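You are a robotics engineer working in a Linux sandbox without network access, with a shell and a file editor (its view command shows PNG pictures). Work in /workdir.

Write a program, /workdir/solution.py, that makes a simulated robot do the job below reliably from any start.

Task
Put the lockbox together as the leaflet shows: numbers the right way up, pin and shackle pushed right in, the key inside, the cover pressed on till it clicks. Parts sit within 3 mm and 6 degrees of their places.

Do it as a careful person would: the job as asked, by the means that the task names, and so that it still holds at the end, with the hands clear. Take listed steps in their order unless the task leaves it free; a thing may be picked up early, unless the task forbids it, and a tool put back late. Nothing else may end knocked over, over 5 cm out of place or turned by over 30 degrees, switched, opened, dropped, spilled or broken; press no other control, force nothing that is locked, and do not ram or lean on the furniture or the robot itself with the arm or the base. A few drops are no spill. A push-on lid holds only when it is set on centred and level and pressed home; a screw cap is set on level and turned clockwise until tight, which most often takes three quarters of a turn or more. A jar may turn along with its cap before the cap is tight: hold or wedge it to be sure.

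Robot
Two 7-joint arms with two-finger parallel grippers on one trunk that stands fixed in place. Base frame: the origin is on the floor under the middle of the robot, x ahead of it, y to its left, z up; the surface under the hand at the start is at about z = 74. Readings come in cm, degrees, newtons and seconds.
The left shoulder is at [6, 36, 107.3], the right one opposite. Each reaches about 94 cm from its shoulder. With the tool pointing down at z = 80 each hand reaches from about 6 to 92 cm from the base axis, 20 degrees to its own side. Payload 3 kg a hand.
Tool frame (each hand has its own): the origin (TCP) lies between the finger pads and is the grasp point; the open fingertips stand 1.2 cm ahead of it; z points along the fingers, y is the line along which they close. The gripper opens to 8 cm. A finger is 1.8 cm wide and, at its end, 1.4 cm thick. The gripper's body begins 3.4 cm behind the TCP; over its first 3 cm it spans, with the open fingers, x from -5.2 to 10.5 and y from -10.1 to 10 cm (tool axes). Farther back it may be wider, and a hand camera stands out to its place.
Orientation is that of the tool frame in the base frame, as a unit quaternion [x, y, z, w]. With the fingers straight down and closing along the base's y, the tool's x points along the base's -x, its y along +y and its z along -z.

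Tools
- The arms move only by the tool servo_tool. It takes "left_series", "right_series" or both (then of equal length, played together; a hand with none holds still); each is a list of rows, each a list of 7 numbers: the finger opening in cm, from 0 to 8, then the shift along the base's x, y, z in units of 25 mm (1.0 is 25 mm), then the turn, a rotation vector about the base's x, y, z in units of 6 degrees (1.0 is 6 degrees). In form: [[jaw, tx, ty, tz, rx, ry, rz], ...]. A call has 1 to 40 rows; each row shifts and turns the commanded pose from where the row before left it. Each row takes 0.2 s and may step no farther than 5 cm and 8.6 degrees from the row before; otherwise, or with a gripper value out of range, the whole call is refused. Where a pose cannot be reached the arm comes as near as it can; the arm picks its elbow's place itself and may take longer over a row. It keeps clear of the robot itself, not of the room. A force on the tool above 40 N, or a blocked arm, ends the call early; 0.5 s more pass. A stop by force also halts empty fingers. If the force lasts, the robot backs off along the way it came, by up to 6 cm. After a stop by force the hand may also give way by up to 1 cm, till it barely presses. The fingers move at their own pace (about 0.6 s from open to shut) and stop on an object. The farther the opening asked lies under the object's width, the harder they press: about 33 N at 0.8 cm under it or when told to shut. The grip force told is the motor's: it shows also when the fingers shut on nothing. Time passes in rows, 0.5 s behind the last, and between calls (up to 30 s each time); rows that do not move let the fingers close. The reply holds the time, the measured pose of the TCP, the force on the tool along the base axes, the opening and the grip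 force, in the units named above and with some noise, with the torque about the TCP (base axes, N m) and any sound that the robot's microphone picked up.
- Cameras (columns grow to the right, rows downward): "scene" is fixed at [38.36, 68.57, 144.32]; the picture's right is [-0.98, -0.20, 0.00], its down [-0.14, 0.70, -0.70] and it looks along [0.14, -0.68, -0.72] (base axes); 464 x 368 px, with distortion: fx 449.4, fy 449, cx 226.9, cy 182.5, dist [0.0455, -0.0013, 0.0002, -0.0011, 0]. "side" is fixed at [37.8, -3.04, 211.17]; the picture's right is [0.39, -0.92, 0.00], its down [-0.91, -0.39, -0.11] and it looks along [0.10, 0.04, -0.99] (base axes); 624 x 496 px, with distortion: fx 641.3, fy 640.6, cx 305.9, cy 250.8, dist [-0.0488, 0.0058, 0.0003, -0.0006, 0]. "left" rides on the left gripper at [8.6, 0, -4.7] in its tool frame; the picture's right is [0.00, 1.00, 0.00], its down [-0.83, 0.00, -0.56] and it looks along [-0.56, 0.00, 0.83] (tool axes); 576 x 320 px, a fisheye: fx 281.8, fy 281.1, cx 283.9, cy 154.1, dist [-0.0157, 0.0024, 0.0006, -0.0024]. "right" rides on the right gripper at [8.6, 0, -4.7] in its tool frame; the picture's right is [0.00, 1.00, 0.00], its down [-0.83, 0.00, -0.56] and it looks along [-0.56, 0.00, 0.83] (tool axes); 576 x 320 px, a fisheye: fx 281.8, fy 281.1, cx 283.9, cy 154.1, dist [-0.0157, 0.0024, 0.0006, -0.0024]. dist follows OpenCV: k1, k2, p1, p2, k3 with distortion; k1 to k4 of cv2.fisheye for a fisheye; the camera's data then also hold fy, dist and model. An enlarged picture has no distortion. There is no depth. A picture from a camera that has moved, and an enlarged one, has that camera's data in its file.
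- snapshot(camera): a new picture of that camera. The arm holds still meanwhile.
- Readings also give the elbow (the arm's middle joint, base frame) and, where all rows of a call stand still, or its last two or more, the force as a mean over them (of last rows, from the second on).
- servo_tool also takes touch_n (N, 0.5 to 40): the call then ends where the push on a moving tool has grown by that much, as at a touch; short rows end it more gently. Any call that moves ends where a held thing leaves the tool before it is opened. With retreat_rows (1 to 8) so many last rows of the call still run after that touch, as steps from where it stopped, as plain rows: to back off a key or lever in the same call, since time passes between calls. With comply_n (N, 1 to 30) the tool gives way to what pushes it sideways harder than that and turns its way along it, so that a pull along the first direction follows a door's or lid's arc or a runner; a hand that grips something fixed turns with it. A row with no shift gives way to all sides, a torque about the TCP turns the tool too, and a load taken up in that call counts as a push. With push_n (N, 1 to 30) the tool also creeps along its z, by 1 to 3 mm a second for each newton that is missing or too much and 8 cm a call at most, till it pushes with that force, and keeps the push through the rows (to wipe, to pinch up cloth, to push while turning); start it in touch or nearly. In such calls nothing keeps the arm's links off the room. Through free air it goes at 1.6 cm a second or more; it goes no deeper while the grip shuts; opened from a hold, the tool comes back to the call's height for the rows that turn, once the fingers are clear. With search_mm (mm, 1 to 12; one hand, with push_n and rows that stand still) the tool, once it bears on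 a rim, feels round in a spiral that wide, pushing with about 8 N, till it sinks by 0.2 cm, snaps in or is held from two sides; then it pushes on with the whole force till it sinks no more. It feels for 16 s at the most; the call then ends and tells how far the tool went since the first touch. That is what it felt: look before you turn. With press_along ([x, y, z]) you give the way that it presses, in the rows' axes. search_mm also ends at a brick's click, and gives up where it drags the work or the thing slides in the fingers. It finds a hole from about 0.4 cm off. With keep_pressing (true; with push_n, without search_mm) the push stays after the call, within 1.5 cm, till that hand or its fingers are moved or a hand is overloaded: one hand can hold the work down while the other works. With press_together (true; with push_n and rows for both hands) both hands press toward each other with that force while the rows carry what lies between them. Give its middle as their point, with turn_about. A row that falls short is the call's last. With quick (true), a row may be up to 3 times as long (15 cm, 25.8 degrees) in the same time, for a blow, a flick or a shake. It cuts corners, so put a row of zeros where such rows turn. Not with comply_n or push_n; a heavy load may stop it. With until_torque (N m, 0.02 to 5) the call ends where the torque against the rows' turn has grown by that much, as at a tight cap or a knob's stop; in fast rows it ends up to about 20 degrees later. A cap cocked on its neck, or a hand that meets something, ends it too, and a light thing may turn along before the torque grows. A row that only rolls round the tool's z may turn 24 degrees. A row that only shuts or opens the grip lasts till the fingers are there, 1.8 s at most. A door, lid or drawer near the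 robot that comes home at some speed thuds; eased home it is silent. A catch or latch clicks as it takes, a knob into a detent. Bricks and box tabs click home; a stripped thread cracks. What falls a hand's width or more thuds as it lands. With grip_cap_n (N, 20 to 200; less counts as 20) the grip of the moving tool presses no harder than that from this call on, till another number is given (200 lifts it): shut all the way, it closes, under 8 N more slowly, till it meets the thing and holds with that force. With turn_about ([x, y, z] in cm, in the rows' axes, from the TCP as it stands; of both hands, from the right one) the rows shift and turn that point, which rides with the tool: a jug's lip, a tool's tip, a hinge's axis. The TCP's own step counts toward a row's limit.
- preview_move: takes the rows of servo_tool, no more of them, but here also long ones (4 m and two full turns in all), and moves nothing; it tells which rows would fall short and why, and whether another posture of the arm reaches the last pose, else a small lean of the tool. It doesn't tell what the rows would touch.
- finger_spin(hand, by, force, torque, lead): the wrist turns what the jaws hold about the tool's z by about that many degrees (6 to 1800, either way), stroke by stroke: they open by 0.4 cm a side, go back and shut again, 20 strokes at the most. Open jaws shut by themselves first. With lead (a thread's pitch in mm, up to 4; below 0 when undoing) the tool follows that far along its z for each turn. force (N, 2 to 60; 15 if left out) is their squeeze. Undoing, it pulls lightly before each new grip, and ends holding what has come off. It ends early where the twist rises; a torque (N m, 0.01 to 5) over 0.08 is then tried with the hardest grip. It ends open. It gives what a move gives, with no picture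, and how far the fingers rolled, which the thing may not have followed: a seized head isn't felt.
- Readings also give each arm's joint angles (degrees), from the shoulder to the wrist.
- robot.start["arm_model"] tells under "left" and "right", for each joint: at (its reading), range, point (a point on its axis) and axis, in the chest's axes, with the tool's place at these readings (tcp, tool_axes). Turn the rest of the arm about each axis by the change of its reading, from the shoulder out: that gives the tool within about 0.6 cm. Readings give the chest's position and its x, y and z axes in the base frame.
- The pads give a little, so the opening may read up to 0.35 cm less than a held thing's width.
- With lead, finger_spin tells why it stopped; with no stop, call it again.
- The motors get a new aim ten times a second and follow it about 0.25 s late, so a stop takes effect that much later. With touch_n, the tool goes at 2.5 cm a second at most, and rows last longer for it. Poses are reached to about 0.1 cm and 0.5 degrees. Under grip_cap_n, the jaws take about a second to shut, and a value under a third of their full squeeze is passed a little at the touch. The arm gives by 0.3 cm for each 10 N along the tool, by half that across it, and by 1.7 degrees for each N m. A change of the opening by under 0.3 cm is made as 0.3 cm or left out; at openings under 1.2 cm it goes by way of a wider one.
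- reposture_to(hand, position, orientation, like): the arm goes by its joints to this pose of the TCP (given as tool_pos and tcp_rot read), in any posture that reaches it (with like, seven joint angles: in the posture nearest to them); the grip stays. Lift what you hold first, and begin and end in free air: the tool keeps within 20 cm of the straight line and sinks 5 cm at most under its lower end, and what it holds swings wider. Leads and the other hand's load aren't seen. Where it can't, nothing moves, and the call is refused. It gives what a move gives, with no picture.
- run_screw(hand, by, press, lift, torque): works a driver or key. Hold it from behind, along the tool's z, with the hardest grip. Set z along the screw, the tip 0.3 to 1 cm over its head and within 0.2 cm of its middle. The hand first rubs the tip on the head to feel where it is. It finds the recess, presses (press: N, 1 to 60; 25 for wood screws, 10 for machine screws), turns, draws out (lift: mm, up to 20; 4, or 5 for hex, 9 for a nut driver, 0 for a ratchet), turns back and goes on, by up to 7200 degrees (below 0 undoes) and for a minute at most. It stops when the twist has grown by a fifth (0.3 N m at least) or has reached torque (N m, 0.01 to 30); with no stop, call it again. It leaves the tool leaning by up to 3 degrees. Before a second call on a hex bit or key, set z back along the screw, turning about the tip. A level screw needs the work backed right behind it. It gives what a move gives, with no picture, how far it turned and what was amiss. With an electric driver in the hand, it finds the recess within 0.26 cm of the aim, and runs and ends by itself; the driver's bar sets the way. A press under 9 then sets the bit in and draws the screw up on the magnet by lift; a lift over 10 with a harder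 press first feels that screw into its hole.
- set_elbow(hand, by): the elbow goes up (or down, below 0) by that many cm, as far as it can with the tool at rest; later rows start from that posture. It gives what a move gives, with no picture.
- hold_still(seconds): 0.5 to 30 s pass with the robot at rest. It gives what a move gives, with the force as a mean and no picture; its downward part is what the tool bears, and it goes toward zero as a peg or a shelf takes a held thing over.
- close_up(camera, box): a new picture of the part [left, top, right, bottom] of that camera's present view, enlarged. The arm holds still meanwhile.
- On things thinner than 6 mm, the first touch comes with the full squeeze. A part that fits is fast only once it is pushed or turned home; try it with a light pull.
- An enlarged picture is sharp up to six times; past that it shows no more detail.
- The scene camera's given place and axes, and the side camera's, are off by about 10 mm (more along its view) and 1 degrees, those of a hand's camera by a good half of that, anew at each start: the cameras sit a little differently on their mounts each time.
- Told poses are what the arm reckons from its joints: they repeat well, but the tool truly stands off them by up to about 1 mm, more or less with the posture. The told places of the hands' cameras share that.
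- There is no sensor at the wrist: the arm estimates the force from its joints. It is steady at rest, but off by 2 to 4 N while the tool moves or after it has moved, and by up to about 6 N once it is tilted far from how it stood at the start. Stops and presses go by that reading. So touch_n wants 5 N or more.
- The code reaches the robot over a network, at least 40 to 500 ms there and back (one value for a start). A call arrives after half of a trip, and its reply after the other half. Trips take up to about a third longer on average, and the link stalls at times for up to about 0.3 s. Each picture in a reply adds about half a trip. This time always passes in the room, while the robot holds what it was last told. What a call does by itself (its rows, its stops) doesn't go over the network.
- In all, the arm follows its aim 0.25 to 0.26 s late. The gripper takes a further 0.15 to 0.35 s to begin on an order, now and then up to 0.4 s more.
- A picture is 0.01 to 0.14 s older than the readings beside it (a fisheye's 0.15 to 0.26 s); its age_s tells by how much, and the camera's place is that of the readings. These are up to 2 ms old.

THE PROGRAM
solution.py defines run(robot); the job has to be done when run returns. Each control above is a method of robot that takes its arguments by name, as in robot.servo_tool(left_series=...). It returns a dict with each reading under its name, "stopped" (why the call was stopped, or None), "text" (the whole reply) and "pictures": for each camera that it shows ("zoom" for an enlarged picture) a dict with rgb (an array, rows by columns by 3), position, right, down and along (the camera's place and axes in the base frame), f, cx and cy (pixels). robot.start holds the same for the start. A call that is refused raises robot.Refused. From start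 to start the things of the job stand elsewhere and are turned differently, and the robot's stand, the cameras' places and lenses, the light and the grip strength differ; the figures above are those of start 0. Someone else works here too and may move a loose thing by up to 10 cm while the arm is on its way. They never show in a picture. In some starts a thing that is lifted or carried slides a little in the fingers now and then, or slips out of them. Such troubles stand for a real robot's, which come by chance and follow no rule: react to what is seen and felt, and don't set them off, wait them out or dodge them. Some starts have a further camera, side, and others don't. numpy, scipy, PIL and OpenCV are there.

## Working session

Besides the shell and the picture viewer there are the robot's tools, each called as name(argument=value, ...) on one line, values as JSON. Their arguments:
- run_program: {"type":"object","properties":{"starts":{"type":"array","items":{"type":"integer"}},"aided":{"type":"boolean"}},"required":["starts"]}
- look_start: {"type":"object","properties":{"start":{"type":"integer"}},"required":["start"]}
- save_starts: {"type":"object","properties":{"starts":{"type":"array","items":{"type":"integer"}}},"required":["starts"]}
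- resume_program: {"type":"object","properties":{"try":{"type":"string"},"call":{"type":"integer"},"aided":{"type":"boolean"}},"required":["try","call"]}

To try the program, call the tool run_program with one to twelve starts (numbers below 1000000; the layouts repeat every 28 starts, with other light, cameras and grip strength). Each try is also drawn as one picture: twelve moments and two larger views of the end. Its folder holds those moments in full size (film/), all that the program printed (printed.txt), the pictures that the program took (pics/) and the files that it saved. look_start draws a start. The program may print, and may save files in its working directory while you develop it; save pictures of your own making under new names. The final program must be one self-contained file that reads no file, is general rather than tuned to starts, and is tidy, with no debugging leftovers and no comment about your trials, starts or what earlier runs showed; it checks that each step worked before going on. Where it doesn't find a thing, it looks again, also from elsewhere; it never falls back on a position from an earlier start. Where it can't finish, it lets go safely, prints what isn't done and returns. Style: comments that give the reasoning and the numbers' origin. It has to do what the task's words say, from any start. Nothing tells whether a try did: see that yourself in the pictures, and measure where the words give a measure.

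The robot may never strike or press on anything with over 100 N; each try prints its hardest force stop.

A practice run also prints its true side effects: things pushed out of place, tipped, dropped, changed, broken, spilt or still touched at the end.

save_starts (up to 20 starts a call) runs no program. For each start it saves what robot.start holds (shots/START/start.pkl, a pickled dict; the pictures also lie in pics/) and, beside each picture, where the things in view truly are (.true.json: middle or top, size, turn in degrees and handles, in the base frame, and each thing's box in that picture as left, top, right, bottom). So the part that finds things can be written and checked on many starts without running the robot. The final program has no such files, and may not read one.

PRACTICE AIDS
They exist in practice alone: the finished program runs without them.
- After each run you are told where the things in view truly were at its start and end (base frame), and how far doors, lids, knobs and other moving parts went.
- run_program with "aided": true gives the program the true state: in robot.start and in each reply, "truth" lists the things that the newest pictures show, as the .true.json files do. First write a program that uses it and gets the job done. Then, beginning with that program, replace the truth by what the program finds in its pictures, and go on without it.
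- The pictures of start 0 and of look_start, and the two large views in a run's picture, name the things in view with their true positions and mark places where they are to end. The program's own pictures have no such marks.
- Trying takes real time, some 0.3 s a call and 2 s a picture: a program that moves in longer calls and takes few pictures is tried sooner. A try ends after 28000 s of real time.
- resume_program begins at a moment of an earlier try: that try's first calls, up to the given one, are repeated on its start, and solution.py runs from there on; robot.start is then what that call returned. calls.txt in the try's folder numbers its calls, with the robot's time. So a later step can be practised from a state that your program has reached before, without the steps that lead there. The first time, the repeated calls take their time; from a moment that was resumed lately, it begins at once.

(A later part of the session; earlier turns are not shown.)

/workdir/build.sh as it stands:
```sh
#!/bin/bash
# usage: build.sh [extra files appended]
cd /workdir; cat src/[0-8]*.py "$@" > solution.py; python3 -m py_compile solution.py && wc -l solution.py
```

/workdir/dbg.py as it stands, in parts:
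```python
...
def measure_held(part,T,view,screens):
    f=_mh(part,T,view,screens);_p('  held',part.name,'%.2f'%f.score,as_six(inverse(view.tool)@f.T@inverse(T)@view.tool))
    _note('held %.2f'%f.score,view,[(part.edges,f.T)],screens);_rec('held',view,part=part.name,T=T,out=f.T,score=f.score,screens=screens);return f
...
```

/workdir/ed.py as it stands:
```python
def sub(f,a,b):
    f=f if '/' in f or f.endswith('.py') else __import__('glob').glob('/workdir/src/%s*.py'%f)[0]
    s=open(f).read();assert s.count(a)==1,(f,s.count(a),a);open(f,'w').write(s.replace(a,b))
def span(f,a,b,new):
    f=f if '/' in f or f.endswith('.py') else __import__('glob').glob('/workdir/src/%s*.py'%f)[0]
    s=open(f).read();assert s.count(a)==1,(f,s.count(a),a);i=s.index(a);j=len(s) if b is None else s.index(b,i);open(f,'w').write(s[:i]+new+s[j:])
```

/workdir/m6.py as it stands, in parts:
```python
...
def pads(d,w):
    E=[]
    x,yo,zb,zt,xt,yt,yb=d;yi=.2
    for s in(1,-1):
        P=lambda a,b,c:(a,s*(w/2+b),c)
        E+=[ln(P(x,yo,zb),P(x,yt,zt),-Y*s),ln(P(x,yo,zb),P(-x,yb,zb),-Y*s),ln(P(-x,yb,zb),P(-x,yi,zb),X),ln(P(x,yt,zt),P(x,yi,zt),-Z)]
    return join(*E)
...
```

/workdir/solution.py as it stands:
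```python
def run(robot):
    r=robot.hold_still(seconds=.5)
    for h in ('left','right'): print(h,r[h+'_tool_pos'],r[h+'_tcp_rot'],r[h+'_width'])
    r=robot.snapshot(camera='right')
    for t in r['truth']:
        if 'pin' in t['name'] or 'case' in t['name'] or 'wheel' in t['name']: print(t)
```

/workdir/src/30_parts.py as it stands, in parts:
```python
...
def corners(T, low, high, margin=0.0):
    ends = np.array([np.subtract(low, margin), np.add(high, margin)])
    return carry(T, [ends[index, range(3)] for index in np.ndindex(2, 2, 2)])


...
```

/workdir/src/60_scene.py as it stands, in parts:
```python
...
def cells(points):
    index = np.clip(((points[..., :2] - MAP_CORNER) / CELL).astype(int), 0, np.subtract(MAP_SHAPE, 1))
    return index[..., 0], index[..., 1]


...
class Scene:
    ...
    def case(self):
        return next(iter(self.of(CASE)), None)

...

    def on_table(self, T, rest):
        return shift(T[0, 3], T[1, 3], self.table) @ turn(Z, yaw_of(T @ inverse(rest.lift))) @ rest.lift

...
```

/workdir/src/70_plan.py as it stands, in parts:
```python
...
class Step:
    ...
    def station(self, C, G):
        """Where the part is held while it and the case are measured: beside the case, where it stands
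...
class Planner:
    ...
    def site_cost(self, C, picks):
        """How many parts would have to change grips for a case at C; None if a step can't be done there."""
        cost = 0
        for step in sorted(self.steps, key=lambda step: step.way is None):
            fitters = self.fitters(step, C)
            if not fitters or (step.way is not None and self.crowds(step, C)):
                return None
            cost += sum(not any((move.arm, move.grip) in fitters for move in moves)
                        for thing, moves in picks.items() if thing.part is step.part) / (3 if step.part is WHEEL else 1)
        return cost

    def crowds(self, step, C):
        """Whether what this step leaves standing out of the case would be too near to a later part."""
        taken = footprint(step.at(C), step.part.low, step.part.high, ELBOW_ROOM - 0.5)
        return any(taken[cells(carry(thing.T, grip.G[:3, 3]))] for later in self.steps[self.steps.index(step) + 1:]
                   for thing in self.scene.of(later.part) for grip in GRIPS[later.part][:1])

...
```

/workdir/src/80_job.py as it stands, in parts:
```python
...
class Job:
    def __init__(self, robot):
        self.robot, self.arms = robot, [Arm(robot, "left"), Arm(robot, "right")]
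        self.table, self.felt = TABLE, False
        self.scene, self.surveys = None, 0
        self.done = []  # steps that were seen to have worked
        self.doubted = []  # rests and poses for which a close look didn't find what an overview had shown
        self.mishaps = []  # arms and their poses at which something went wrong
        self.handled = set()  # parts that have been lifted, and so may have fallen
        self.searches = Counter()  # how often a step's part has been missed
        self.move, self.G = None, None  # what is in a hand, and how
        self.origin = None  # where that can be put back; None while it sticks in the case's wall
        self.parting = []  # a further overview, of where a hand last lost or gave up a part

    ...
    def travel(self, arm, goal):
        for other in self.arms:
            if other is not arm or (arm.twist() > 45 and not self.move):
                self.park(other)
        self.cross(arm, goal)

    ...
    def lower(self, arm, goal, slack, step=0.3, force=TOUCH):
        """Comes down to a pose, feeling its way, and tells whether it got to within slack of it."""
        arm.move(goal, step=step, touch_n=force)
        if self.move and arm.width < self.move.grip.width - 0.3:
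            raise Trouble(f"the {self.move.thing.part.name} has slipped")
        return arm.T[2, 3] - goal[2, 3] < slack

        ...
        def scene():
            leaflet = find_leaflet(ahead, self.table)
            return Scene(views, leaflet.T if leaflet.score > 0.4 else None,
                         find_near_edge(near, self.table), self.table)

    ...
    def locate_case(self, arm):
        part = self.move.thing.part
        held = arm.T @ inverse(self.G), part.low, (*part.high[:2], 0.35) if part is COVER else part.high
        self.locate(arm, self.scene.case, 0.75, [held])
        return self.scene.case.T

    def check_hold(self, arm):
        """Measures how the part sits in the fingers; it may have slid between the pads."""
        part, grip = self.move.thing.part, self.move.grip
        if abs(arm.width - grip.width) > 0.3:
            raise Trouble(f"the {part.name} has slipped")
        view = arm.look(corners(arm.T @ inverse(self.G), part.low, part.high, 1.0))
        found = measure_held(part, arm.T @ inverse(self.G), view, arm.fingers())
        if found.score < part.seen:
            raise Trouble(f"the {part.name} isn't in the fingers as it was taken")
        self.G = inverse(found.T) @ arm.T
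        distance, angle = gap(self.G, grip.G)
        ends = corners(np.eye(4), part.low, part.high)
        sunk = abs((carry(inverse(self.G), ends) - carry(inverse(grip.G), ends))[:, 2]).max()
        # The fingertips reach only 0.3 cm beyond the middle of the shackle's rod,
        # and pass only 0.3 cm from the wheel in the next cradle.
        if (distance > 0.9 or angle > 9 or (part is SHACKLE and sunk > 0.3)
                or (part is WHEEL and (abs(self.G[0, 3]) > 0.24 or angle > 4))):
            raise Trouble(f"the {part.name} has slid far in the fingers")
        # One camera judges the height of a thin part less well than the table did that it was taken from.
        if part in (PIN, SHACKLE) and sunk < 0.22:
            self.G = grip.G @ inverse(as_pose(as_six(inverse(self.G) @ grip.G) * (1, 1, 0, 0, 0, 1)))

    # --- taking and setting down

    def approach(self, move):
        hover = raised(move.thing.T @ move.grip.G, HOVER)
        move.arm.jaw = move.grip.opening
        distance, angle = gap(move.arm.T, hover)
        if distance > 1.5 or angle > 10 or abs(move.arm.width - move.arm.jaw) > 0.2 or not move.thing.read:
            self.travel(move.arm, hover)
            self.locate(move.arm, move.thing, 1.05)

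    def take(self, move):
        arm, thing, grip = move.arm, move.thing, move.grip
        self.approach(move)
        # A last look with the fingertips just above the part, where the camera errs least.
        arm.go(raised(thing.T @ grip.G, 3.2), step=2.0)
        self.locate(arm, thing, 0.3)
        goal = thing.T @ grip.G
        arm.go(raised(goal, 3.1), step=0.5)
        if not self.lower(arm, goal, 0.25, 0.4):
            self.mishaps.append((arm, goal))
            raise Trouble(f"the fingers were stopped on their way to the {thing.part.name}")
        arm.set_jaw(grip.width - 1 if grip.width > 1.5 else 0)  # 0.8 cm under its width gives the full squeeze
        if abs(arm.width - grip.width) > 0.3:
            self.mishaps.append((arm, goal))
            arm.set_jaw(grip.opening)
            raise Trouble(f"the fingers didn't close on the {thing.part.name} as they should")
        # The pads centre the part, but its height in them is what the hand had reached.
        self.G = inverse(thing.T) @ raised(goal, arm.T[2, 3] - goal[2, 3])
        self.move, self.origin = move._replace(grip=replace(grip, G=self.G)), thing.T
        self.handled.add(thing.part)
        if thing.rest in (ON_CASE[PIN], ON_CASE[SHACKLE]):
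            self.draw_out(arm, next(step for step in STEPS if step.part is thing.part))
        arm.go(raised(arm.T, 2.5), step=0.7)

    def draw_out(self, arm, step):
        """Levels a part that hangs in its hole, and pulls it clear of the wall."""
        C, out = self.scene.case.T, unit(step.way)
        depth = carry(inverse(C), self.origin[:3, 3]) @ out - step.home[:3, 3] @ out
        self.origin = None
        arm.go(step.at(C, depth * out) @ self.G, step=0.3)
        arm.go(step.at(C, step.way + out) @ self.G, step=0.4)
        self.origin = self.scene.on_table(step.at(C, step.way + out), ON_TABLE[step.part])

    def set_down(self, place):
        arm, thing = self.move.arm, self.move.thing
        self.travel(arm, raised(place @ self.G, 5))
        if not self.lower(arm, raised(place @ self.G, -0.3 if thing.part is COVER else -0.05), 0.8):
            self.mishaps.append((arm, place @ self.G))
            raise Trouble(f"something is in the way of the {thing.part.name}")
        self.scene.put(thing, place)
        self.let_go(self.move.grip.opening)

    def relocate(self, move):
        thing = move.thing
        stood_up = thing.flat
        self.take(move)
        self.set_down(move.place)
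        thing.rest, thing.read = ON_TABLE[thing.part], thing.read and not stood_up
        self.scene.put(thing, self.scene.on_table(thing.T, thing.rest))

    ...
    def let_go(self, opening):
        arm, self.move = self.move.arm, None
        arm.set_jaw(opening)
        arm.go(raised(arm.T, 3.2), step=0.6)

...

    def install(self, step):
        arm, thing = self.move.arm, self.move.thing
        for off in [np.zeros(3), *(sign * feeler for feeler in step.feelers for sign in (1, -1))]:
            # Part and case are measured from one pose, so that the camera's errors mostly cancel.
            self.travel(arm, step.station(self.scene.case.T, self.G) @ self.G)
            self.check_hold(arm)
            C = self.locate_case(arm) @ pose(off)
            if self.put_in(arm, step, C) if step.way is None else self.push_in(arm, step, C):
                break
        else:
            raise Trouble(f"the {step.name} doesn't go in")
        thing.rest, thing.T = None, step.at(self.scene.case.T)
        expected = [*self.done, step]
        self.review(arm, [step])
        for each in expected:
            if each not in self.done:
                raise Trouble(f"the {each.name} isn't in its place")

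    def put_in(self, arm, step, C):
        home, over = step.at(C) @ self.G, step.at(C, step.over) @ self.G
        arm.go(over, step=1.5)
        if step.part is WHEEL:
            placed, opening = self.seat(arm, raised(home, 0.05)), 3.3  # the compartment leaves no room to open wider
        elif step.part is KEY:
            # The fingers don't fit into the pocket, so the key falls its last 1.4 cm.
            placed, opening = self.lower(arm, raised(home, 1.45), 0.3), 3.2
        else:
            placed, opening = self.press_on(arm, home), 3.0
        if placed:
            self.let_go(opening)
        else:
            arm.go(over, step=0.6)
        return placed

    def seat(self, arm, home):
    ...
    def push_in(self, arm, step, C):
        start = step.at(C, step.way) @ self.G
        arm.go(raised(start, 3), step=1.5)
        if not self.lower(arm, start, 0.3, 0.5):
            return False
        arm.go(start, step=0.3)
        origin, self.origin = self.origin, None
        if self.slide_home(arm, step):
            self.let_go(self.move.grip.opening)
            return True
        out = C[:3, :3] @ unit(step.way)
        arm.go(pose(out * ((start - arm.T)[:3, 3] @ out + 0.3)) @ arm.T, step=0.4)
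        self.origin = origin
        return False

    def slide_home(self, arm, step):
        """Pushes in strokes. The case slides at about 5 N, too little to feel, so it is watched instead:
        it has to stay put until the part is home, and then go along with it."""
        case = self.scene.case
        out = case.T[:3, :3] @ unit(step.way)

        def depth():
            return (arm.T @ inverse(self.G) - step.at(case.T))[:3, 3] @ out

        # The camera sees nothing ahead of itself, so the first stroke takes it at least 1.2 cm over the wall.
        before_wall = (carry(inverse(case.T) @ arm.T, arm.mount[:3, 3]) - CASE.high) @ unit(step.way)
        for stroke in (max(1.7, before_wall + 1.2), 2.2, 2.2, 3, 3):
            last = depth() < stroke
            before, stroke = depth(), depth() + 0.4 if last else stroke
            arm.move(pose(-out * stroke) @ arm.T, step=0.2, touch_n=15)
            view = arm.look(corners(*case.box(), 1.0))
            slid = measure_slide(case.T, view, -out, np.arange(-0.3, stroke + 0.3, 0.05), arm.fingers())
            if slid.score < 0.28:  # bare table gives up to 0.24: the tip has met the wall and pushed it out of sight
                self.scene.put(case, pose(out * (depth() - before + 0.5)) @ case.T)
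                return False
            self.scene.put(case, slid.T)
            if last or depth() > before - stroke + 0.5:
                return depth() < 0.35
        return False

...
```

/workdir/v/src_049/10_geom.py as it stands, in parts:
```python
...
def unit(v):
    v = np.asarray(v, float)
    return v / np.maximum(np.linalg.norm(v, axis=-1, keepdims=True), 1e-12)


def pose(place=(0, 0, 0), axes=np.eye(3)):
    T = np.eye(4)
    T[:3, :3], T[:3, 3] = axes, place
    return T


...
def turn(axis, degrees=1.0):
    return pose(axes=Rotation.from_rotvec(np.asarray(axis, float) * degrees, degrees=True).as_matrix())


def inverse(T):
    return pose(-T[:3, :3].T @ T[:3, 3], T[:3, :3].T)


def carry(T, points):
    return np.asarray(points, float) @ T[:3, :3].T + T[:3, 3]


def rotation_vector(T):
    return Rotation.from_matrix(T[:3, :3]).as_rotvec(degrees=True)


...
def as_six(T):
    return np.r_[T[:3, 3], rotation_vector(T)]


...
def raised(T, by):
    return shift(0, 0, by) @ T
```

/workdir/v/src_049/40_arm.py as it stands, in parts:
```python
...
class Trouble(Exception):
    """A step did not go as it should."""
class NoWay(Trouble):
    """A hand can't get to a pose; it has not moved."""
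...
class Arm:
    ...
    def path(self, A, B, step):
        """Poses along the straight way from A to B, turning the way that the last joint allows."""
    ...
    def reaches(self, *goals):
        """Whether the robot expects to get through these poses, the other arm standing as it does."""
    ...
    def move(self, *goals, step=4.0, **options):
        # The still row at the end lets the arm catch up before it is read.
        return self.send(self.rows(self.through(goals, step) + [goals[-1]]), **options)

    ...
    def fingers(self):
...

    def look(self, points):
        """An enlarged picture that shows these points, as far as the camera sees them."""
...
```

```bash
cd /workdir; python3 - <<'E'
from ed import *
sub('80','''        self.move, self.G = None, None  # what is in a hand, and how
''','''        self.move, self.G = None, None  # what is in a hand, and how
        self.glare = None  # from how that sits in the fingers to how it seems to, once this is known
''')
span('80','    def check_hold(self, arm):','    # --- taking and setting down','''    def check_hold(self, arm):
        """Measures how the part sits in the fingers; it may have slid between the pads."""
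        part, grip = self.move.thing.part, self.move.grip
        if abs(arm.width - grip.width) > 0.3:
            raise Trouble(f"the {part.name} has slipped")
        view = arm.look(corners(arm.T @ inverse(self.G), part.low, part.high, 1.0))
        found = measure_held(part, arm.T @ (self.glare or Glare()).T @ inverse(self.G), view, arm.fingers())
        if found.score < part.seen:
            raise Trouble(f"the {part.name} isn't in the fingers as it was taken")
        slide = as_six(inverse(arm.T) @ found.T @ grip.G)
XXXX
''') if False else None
E
python3 - <<'E'
import sys; sys.path.insert(0,'/workdir')
import os; os.chdir('/workdir')
from ed import *
sub('80','''        self.glare = None  # from how that sits in the fingers to how it seems to, once this is known
''','''        self.glare = None  # by how many degrees a held pin seems to slope more than it does
''')
sub('80','''        found = measure_held(part, arm.T @ inverse(self.G), view, arm.fingers())
        if found.score < part.seen:
            raise Trouble(f"the {part.name} isn't in the fingers as it was taken")
        self.G = inverse(found.T) @ arm.T
''','''        found = measure_held(part, arm.T @ turn(Y, self.glare or 0) @ inverse(self.G), view, arm.fingers())
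        if found.score < part.seen:
            raise Trouble(f"the {part.name} isn't in the fingers as it was taken")
        if part is PIN and self.glare is None:
            # Only the rod's thickness in the picture tells its slope, and glare adds to that. It takes
            # a knock to turn the pin in the fingers, so at first it slopes as it did when it was taken.
            self.glare = rotation_vector(inverse(arm.T) @ found.T @ grip.G)[1]
        self.G = inverse(found.T) @ arm.T @ turn(Y, self.glare or 0)
''')
sub('80','''        self.move, self.origin = move._replace(grip=replace(grip, G=self.G)), thing.T
        self.handled.add(thing.part)
        if thing.rest in (ON_CASE[PIN], ON_CASE[SHACKLE]):
            self.draw_out(arm, next(step for step in STEPS if step.part is thing.part))
        arm.go(raised(arm.T, 2.5), step=0.7)

    def draw_out(self, arm, step):
        """Levels a part that hangs in its hole, and pulls it clear of the wall."""
        C, out = self.scene.case.T, unit(step.way)
        depth = carry(inverse(C), self.origin[:3, 3]) @ out - step.home[:3, 3] @ out
        self.origin = None
        arm.go(step.at(C, depth * out) @ self.G, step=0.3)
        arm.go(step.at(C, step.way + out) @ self.G, step=0.4)
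        self.origin = self.scene.on_table(step.at(C, step.way + out), ON_TABLE[step.part])
''','''        self.move, self.origin, self.glare = move._replace(grip=replace(grip, G=self.G)), thing.T, None
        self.handled.add(thing.part)
        if thing.rest in (ON_CASE[PIN], ON_CASE[SHACKLE]):
            self.unstick(arm, next(step for step in STEPS if step.part is thing.part))
        if self.move:
            arm.go(raised(arm.T, 2.5), step=0.7)

    def unstick(self, arm, step):
        """Levels a part that hangs in its hole. Near home it is pushed on and let go, or else pulled clear."""
        C, out = self.scene.case.T, unit(step.way)
        depth = carry(inverse(C), self.origin[:3, 3]) @ out - step.home[:3, 3] @ out
        self.origin = None
        arm.go(step.at(C, depth * out) @ self.G, step=0.3)
        if self.move.place is None and depth < 1.5 and self.slide_home(arm, step):
            return self.let_go(self.move.grip.opening)
        start = step.at(self.scene.case.T, step.way + out)
        arm.go(start @ self.G, step=0.4)
        self.origin = self.scene.on_table(start, ON_TABLE[step.part])
''')
sub('80','''        arm, thing = self.move.arm, self.move.thing
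        for off in [np.zeros(3), *(sign * feeler for feeler in step.feelers for sign in (1, -1))]:
            # Part and case are measured from one pose, so that the camera's errors mostly cancel.
            self.travel(arm, step.station(self.scene.case.T, self.G) @ self.G)
            self.check_hold(arm)
            C = self.locate_case(arm) @ pose(off)
            if self.put_in(arm, step, C) if step.way is None else self.push_in(arm, step, C):
                break
        else:
            raise Trouble(f"the {step.name} doesn't go in")
        thing.rest, thing.T = None, step.at(self.scene.case.T)
        expected = [*self.done, step]
''','''        arm, thing = move.arm, move.thing
        self.take(move)
        offsets = [np.zeros(3), *(sign * feeler for feeler in step.feelers for sign in (1, -1))]
        while self.move:
            # Each push that misses takes the case along a little.
            if not offsets or not self.scene.bears(self.scene.case.T, step):
                raise Trouble(f"the {step.name} doesn't go in")
            # Part and case are measured from one pose, so that the camera's errors mostly cancel.
            self.travel(arm, step.station(self.scene.case.T, self.G) @ self.G)
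            self.check_hold(arm)
            (self.put_in if step.way is None else self.push_in)(arm, step, self.locate_case(arm) @ pose(offsets.pop(0)))
        thing.rest, thing.T = None, step.at(self.scene.case.T)
        expected = [*self.done, step]
''')
sub('80','    def install(self, step):','    def install(self, step, move):')
sub('80','''            self.take(move)
            self.install(step)
''','''            self.install(step, move)
''')
sub('80','''            arm.go(over, step=0.6)
        return placed
''','''            arm.go(over, step=0.6)
''')
sub('80','''        if not self.lower(arm, start, 0.3, 0.5):
            return False
        arm.go(start, step=0.3)
        origin, self.origin = self.origin, None
        if self.slide_home(arm, step):
            self.let_go(self.move.grip.opening)
            return True
        out = C[:3, :3] @ unit(step.way)
        arm.go(pose(out * ((start - arm.T)[:3, 3] @ out + 0.3)) @ arm.T, step=0.4)
        self.origin = origin
        return False
''','''        if self.lower(arm, start, 0.3, 0.5):
            arm.go(start, step=0.3)
            origin, self.origin = self.origin, None
            if self.slide_home(arm, step):
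                return self.let_go(self.move.grip.opening)
            out = C[:3, :3] @ unit(step.way)
            arm.go(pose(out * ((start - arm.T)[:3, 3] @ out + 0.3)) @ arm.T, step=0.4)
            self.origin = origin
''')
sub('80','''        def depth():
            return (arm.T @ inverse(self.G) - step.at(case.T))[:3, 3] @ out
''','''        def depth(along=out):
            return (arm.T @ inverse(self.G) - step.at(case.T))[:3, 3] @ along
''')
sub('80','''        for stroke in (max(1.7, before_wall + 1.2), 2.2, 2.2, 3, 3):
            last = depth() < stroke
            before, stroke = depth(), depth() + 0.4 if last else stroke
            arm.move(pose(-out * stroke) @ arm.T, step=0.2, touch_n=15)
''','''        for count, stroke in enumerate((max(1.7, before_wall + 1.2), 2.2, 2.2, 3, 3)):
            last = depth() < stroke
            before, stroke = depth(), depth() + 0.4 if last else stroke
            # Once its tip is in, a part that is held too high would lift the case and carry it along.
            sink = 0.7 * max(depth(Z), 0) if count else 0
            arm.move(pose(-out * stroke - sink * Z) @ arm.T, step=0.2, touch_n=15)
''')
sub('60','''    def on_table(self, T, rest):''','''    def bears(self, C, step):
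        """Whether a case at C stays wholly on the table if a step's push takes it 2 cm along."""
        pushed = C if step.way is None else C @ pose(-2 * unit(step.way))
        return step.way is None or self.top[cells(corners(pushed, CASE.low, CASE.high))].all()

    def on_table(self, T, rest):''')
sub('60','''        pushed = C if step.way is None else C @ pose(-2 * unit(step.way))
        return step.way is None or self.top[cells(corners(pushed, CASE.low, CASE.high))].all()
''','''        return step.way is None or self.top[cells(corners(C @ pose(-2 * unit(step.way)), CASE.low, CASE.high))].all()
''')
sub('70','''            if not fitters or (step.way is not None and self.crowds(step, C)):''','''            if not fitters or not self.scene.bears(C, step) or (step.way is not None and self.crowds(step, C)):''')
sub('80','''        self.approach(move)
        # A last look''','''        planned = thing.T @ grip.G
        self.approach(move)
        if not arm.reaches(raised(thing.T @ grip.G, 3.2), thing.T @ grip.G):
            self.mishaps.append((arm, planned))
            raise NoWay(f"the {thing.part.name} is out of the {arm.name} hand's reach")
        # A last look''')
E
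./build.sh dbg.py; awk 'length>120{print FILENAME": "FNR}' src/*.py; grep -n "^def \|^class \|^[A-Z_]* *=" stress.py | head -30
```

```text
2274 solution.py
3:STRESS=['key','pin','shackle','wheel'];ONLY_PICS=False;EDGE=(-2.5,1.2)
5:def _stress(job):
```

```bash
cd /workdir && ls && wc -l src/* && cat build.sh && cat dbg.py
```

```text
__pycache__
base.py
brief.sh
build.sh
c1.py
c2.py
c3.py
c4.py
d1.py
d2.py
d3.py
d4.py
d5.py
d6.py
dbg.py
dev.py
drops.py
e1.py
e2.py
e3.py
e4.py
ed.py
exp.py
exp_a.py
exp_b.py
exp_c.py
exp_d.py
exp_e.py
exp_f.py
exp_g.py
geo0.py
h1.py
lay.py
m0.py
m1.py
m2.py
m3.py
m4.py
m5.py
m6.py
mont.py
ov.py
p1.py
pics
probe.py
q.py
q2.py
reg.py
resume.py
rs.py
runs
s1.py
s2.py
s3.py
s4.py
s5.py
s6.py
shots
show.sh
solution.py
src
st.py
start0
stress.py
t1.py
t2.py
t3.py
t4.py
t5.py
t70.py
t71.py
t72.py
t73.py
t74.py
t75.py
t76.py
t77.py
t78.py
t79.py
t80.py
t81.py
t82.py
t83.py
t84.py
t85.py
t86.py
u1.py
u2.py
u3.py
u4.py
u5.py
u6.py
v
w1.py
x1.py
xlib.py
xr.py
    86 src/10_geom.py
   268 src/20_view.py
   227 src/30_parts.py
   182 src/40_arm.py
   301 src/50_find.py
   214 src/60_scene.py
   323 src/70_plan.py
   556 src/80_job.py
  2157 total
#!/bin/bash
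# usage: build.sh [extra files appended]
cd /workdir; cat src/[0-8]*.py "$@" > solution.py; python3 -m py_compile solution.py && wc -l solution.py


# ===== development hooks =====
import pickle as _pk, time as _tm, traceback as _tb
np.set_printoptions(suppress=True,precision=2,linewidth=220)
MOST_MOVES=36;DROPS=[]
_TRUTH={};_LOG=[];_J=[];_ST={'n':0,'job':None,'pic':0}
class _Robot:
    def __init__(s,r): s._r=r;s.start=r.start;s.Refused=r.Refused
    def __getattr__(s,k):
        f=getattr(s._r,k)
        def g(**kw):
            job=_ST['job'];key=[q for q in kw if q.endswith('_series')]
            if k=='servo_tool' and job and job.move and _ST.get('rows') is not None:
                rows=kw[key[0]];n=_ST['rows']
                if n<len(rows):
                    _ST['rows']=None
                    if n: f(**{**kw,key[0]:rows[:n]});_ST['n']+=1
                    _ST['n']+=1;r=dict(f(**{key[0]:[[min(8,job.move.grip.width+1)]+[0]*6]*2}));r['stopped']='injected: the held thing left the tool'
                    _p('   stop INJECTED at',r[key[0][:-7]+'_tool_pos']);return r
                _ST['rows']-=len(rows)
            _ST['n']+=1;r=f(**kw)
            if k=='close_up': _ST['pic']+=1
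            for t in r.get('truth') or (): _TRUTH[t['name']]=t
            if k=='servo_tool':
                h=[l for l in r['text'].split('\n') if l.startswith('heard')]
                if r['stopped'] or h: _p('   stop',(r['stopped'] or '')[:260 if '40 N' in (r['stopped'] or '') else 90],h)
            if k=='servo_tool' and 'short' in r['text']: _p('   short',r['text'][:160].replace('\n',' '))
            if 'clock' in r: _ST['t']=r['clock']
            if k=='servo_tool':
                h='left' if 'left_series' in kw else 'right';_J.append((_ST['n'],h,r[h+'_tool_pos'],r[h+'_joint angles']))
            if k=='preview_move' and 'fall short' in r['text']: _p('   preview',r['text'][:200].replace('\n',' '))
            return r
        return g
def _p(*a):
  with open('dbg.txt','a') as f: print('[%d] %.0fs'%(_ST['n'],_ST.get('t',0)),*a,file=f)
_print=print
def print(*a,file=None):
    if file is None: _p('!!',*a);_print(*[str(x)[:70] if 'Traceback' not in str(x) else str(x)[-600:] for x in a])
    else: _print(*a,file=file)
def _note(name,view,items,screens=()):
    im=view.rgb[:,:,::-1].copy()
    for k,(m,T) in enumerate(items):
        for q in trace(m,T,view,screens).pixels:
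            if abs(q).max()<5000: cv2.circle(im,tuple(np.round(q*16).astype(int)),10,[(0,0,255),(0,255,0),(255,255,0)][k%3],-1,cv2.LINE_AA,4)
    cv2.putText(im,'%d %s'%(_ST['n'],name),(4,16),0,.55,(0,255,255),1)
    cv2.imwrite('n%03d_%s.jpg'%(_ST['n'],name.split()[0]),im,[1,80])
_look_in=Arm.look_in
def _li(s,box):
    v=_look_in(s,box);v.no=_ST['pic'];v.corr=(s.T,s.mount);return v
Arm.look_in=_li
def _rec(kind,view,**kw): _LOG.append(dict(kind=kind,no=view.no,call=_ST['n'],corr=view.corr,**kw))
_measure,_mc,_mh,_ms,_mf=measure,measure_tilted,measure_held,measure_slide,measure_fallen
def measure(part,T,view,radius,angle,screens=(),spread=FLAT):
    f=_measure(part,T,view,radius,angle,screens,spread);_p('  measure',part.name,'%.2f'%f.score,as_six(inverse(T)@f.T)[[0,1,2,5]])
    _note('%s %.2f'%(part.name,f.score),view,[(part.edges,f.T)],screens);_rec('measure',view,part=part.name,T=T,out=f.T,score=f.score,screens=screens);return f
def measure_tilted(part,T,views,screens=()):
    f=_mc(part,T,views,screens)
    if len(views)==1:
        _p('  measure cover %.2f'%f.score,as_six(inverse(T)@f.T));_note('cover %.2f'%f.score,views[0],[(COVER.edges,f.T)],screens);_rec('cover',views[0],T=T,out=f.T,score=f.score,screens=screens)
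    return f
def measure_fallen(part,T,views,screens):
    f=_mf(part,T,views,screens);_p('  FALLEN',part.name,'%.2f'%f.score,len(views),f.T[:3,3],np.degrees(np.arcsin(f.T[2,:2])).round(),'off',(f.T-T)[:3,3])
    _note('fallen %.2f'%f.score,views[-1],[(part.edges,f.T)],screens)
    _LOG.append(dict(kind='fallen',call=_ST['n'],views=[(v.no,v.corr) for v in views],part=part.name,T=T,out=f.T,score=f.score,screens=screens));return f
def measure_held(part,T,view,screens):
    f=_mh(part,T,view,screens);_p('  held',part.name,'%.2f'%f.score,as_six(inverse(view.tool)@f.T@inverse(T)@view.tool))
    _note('held %.2f'%f.score,view,[(part.edges,f.T)],screens);_rec('held',view,part=part.name,T=T,out=f.T,score=f.score,screens=screens);return f
def measure_slide(T,view,way,distances,screens):
    part=CASE;f=_ms(T,view,way,distances,screens);_p('  slide %.2f'%f.score,'%.2f'%((f.T-T)[:3,3]@way))
    _note('slide %.2f'%f.score,view,[(part.edges,f.T)],screens);_rec('slide',view,T=T,out=f.T,score=f.score,screens=screens,way=way);return f
def _wrap(cls,name,after=None,before=None):
    f=getattr(cls,name)
    def g(s,*a,**k):
        if before: before(s,*a,**k)
        r=f(s,*a,**k)
        if after: after(s,r,*a,**k)
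        return r
    setattr(cls,name,g)
def _desc(m):
    return 'none' if not m else '%s at %s %d, %s arm, cost %.1f (grip %d lean %d) %s'%(m.thing.part.name,m.thing.T[:2,3].round(1),yaw_of(m.thing.T),m.arm.name,m.cost,m.grip.cost,np.linalg.norm(lean_and_yaw(m.thing.T@m.grip.G)[0]),'' if m.place is None else '-> %s %d'%(m.place[:2,3],yaw_of(m.place)))
_wrap(Planner,'next_move',lambda s,r:_p('PLAN',s.steps[0].name,':',_desc(r)))
_wrap(Arm,'calibrate',lambda s,r:_p('cal',s.name,'%.2f'%s.calibration,as_six(inverse(s.told_mount)@s.mount)))
_wrap(Job,'feel_table',lambda s,r,a:_p('table %.3f'%s.table,a.force))
def _map(job,*a):
    sc=job.scene;_p('SURVEY',*['%s(%.1f %.1f %d)'%(t.part.name,*t.T[:2,3],yaw_of(t.T)) for t in sc.things if t.rest])
    h=sc.heights();im=np.zeros(MAP_SHAPE+(3,),np.uint8);im[sc.bare]=(200,200,200);k=h>job.table
    im[k]=cv2.applyColorMap(np.uint8(np.clip((h-74)*30,0,255)),cv2.COLORMAP_JET)[k];cv2.imwrite('map%03d.png'%_ST['n'],np.ascontiguousarray(im[::-1,::-1]))
    _LOG.append(dict(kind='survey',call=_ST['n'],views=[(o.view.no,o.view.corr) for o in sc.overviews],table=job.table,done=[STEPS.index(s) for s in job.done],things=[(t.part.name,t.T) for t in sc.things]))
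_wrap(Job,'survey',_map)
_wrap(Job,'take',lambda s,r,m:_p('  taken, width',m.arm.width))
_wrap(Job,'lower',lambda s,r,arm,goal,*a:_p('  lowered',(arm.T-goal)[:3,3],arm.force,'rows left',_ST.get('rows')))
_wrap(Job,'slide_home',lambda s,r,arm,step:_p('  slide_home',r,as_six(inverse(step.at(s.scene.case.T))@arm.T@inverse(s.G)),arm.force))
_du=digits_upright
def digits_upright(view,W):
    r=_du(view,W);abs(r)>.15 and _p('  digits %.2f'%r);return r
_fic=find_in_case
def find_in_case(step,C,views,screens):
    r=_fic(step,C,views,screens);_rec('review',views[-1],step=STEPS.index(step),C=C,out=r,screens=screens,camera=views[-1].camera)
    _p('  review',step.name,r[1],'' if r[0] is None else as_six(inverse(step.at(C))@r[0]))
    _note('review',views[-1],[(step.part.edges,step.at(C) if r[0] is None else r[0])],screens)
    return r
_wrap(Job,'review',lambda s,r,*a:_p('REVIEW done:',len(s.done)))
_wrap(Arm,'unwind',lambda s,r:_p('  unwound',s.name,s.joints))
_wrap(Job,'press_on',lambda s,r,arm,home:_p('  press_on',r,(arm.T-home)[:3,3],arm.force))
_wrap(Job,'__init__',lambda s,r,*a:_ST.update(job=s))
_wrap(Job,'take',None,lambda s,m:_arm_drop(m))
def _arm_drop(m):
    _ST['rows']=None
    for k,(name,rows) in enumerate(DROPS):
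        if name==m.thing.part.name: _ST['rows']=rows;del DROPS[k];break
_run=run
def run(robot):
    t=_tm.time()
    try: _run(_Robot(robot))
    except Exception: print(_tb.format_exc())
    _pk.dump(_LOG,open('log.pkl','wb'));_pk.dump(_J,open('joints.pkl','wb'));_p('real %.0fs pics %d'%(_tm.time()-t,_ST['pic']))
```

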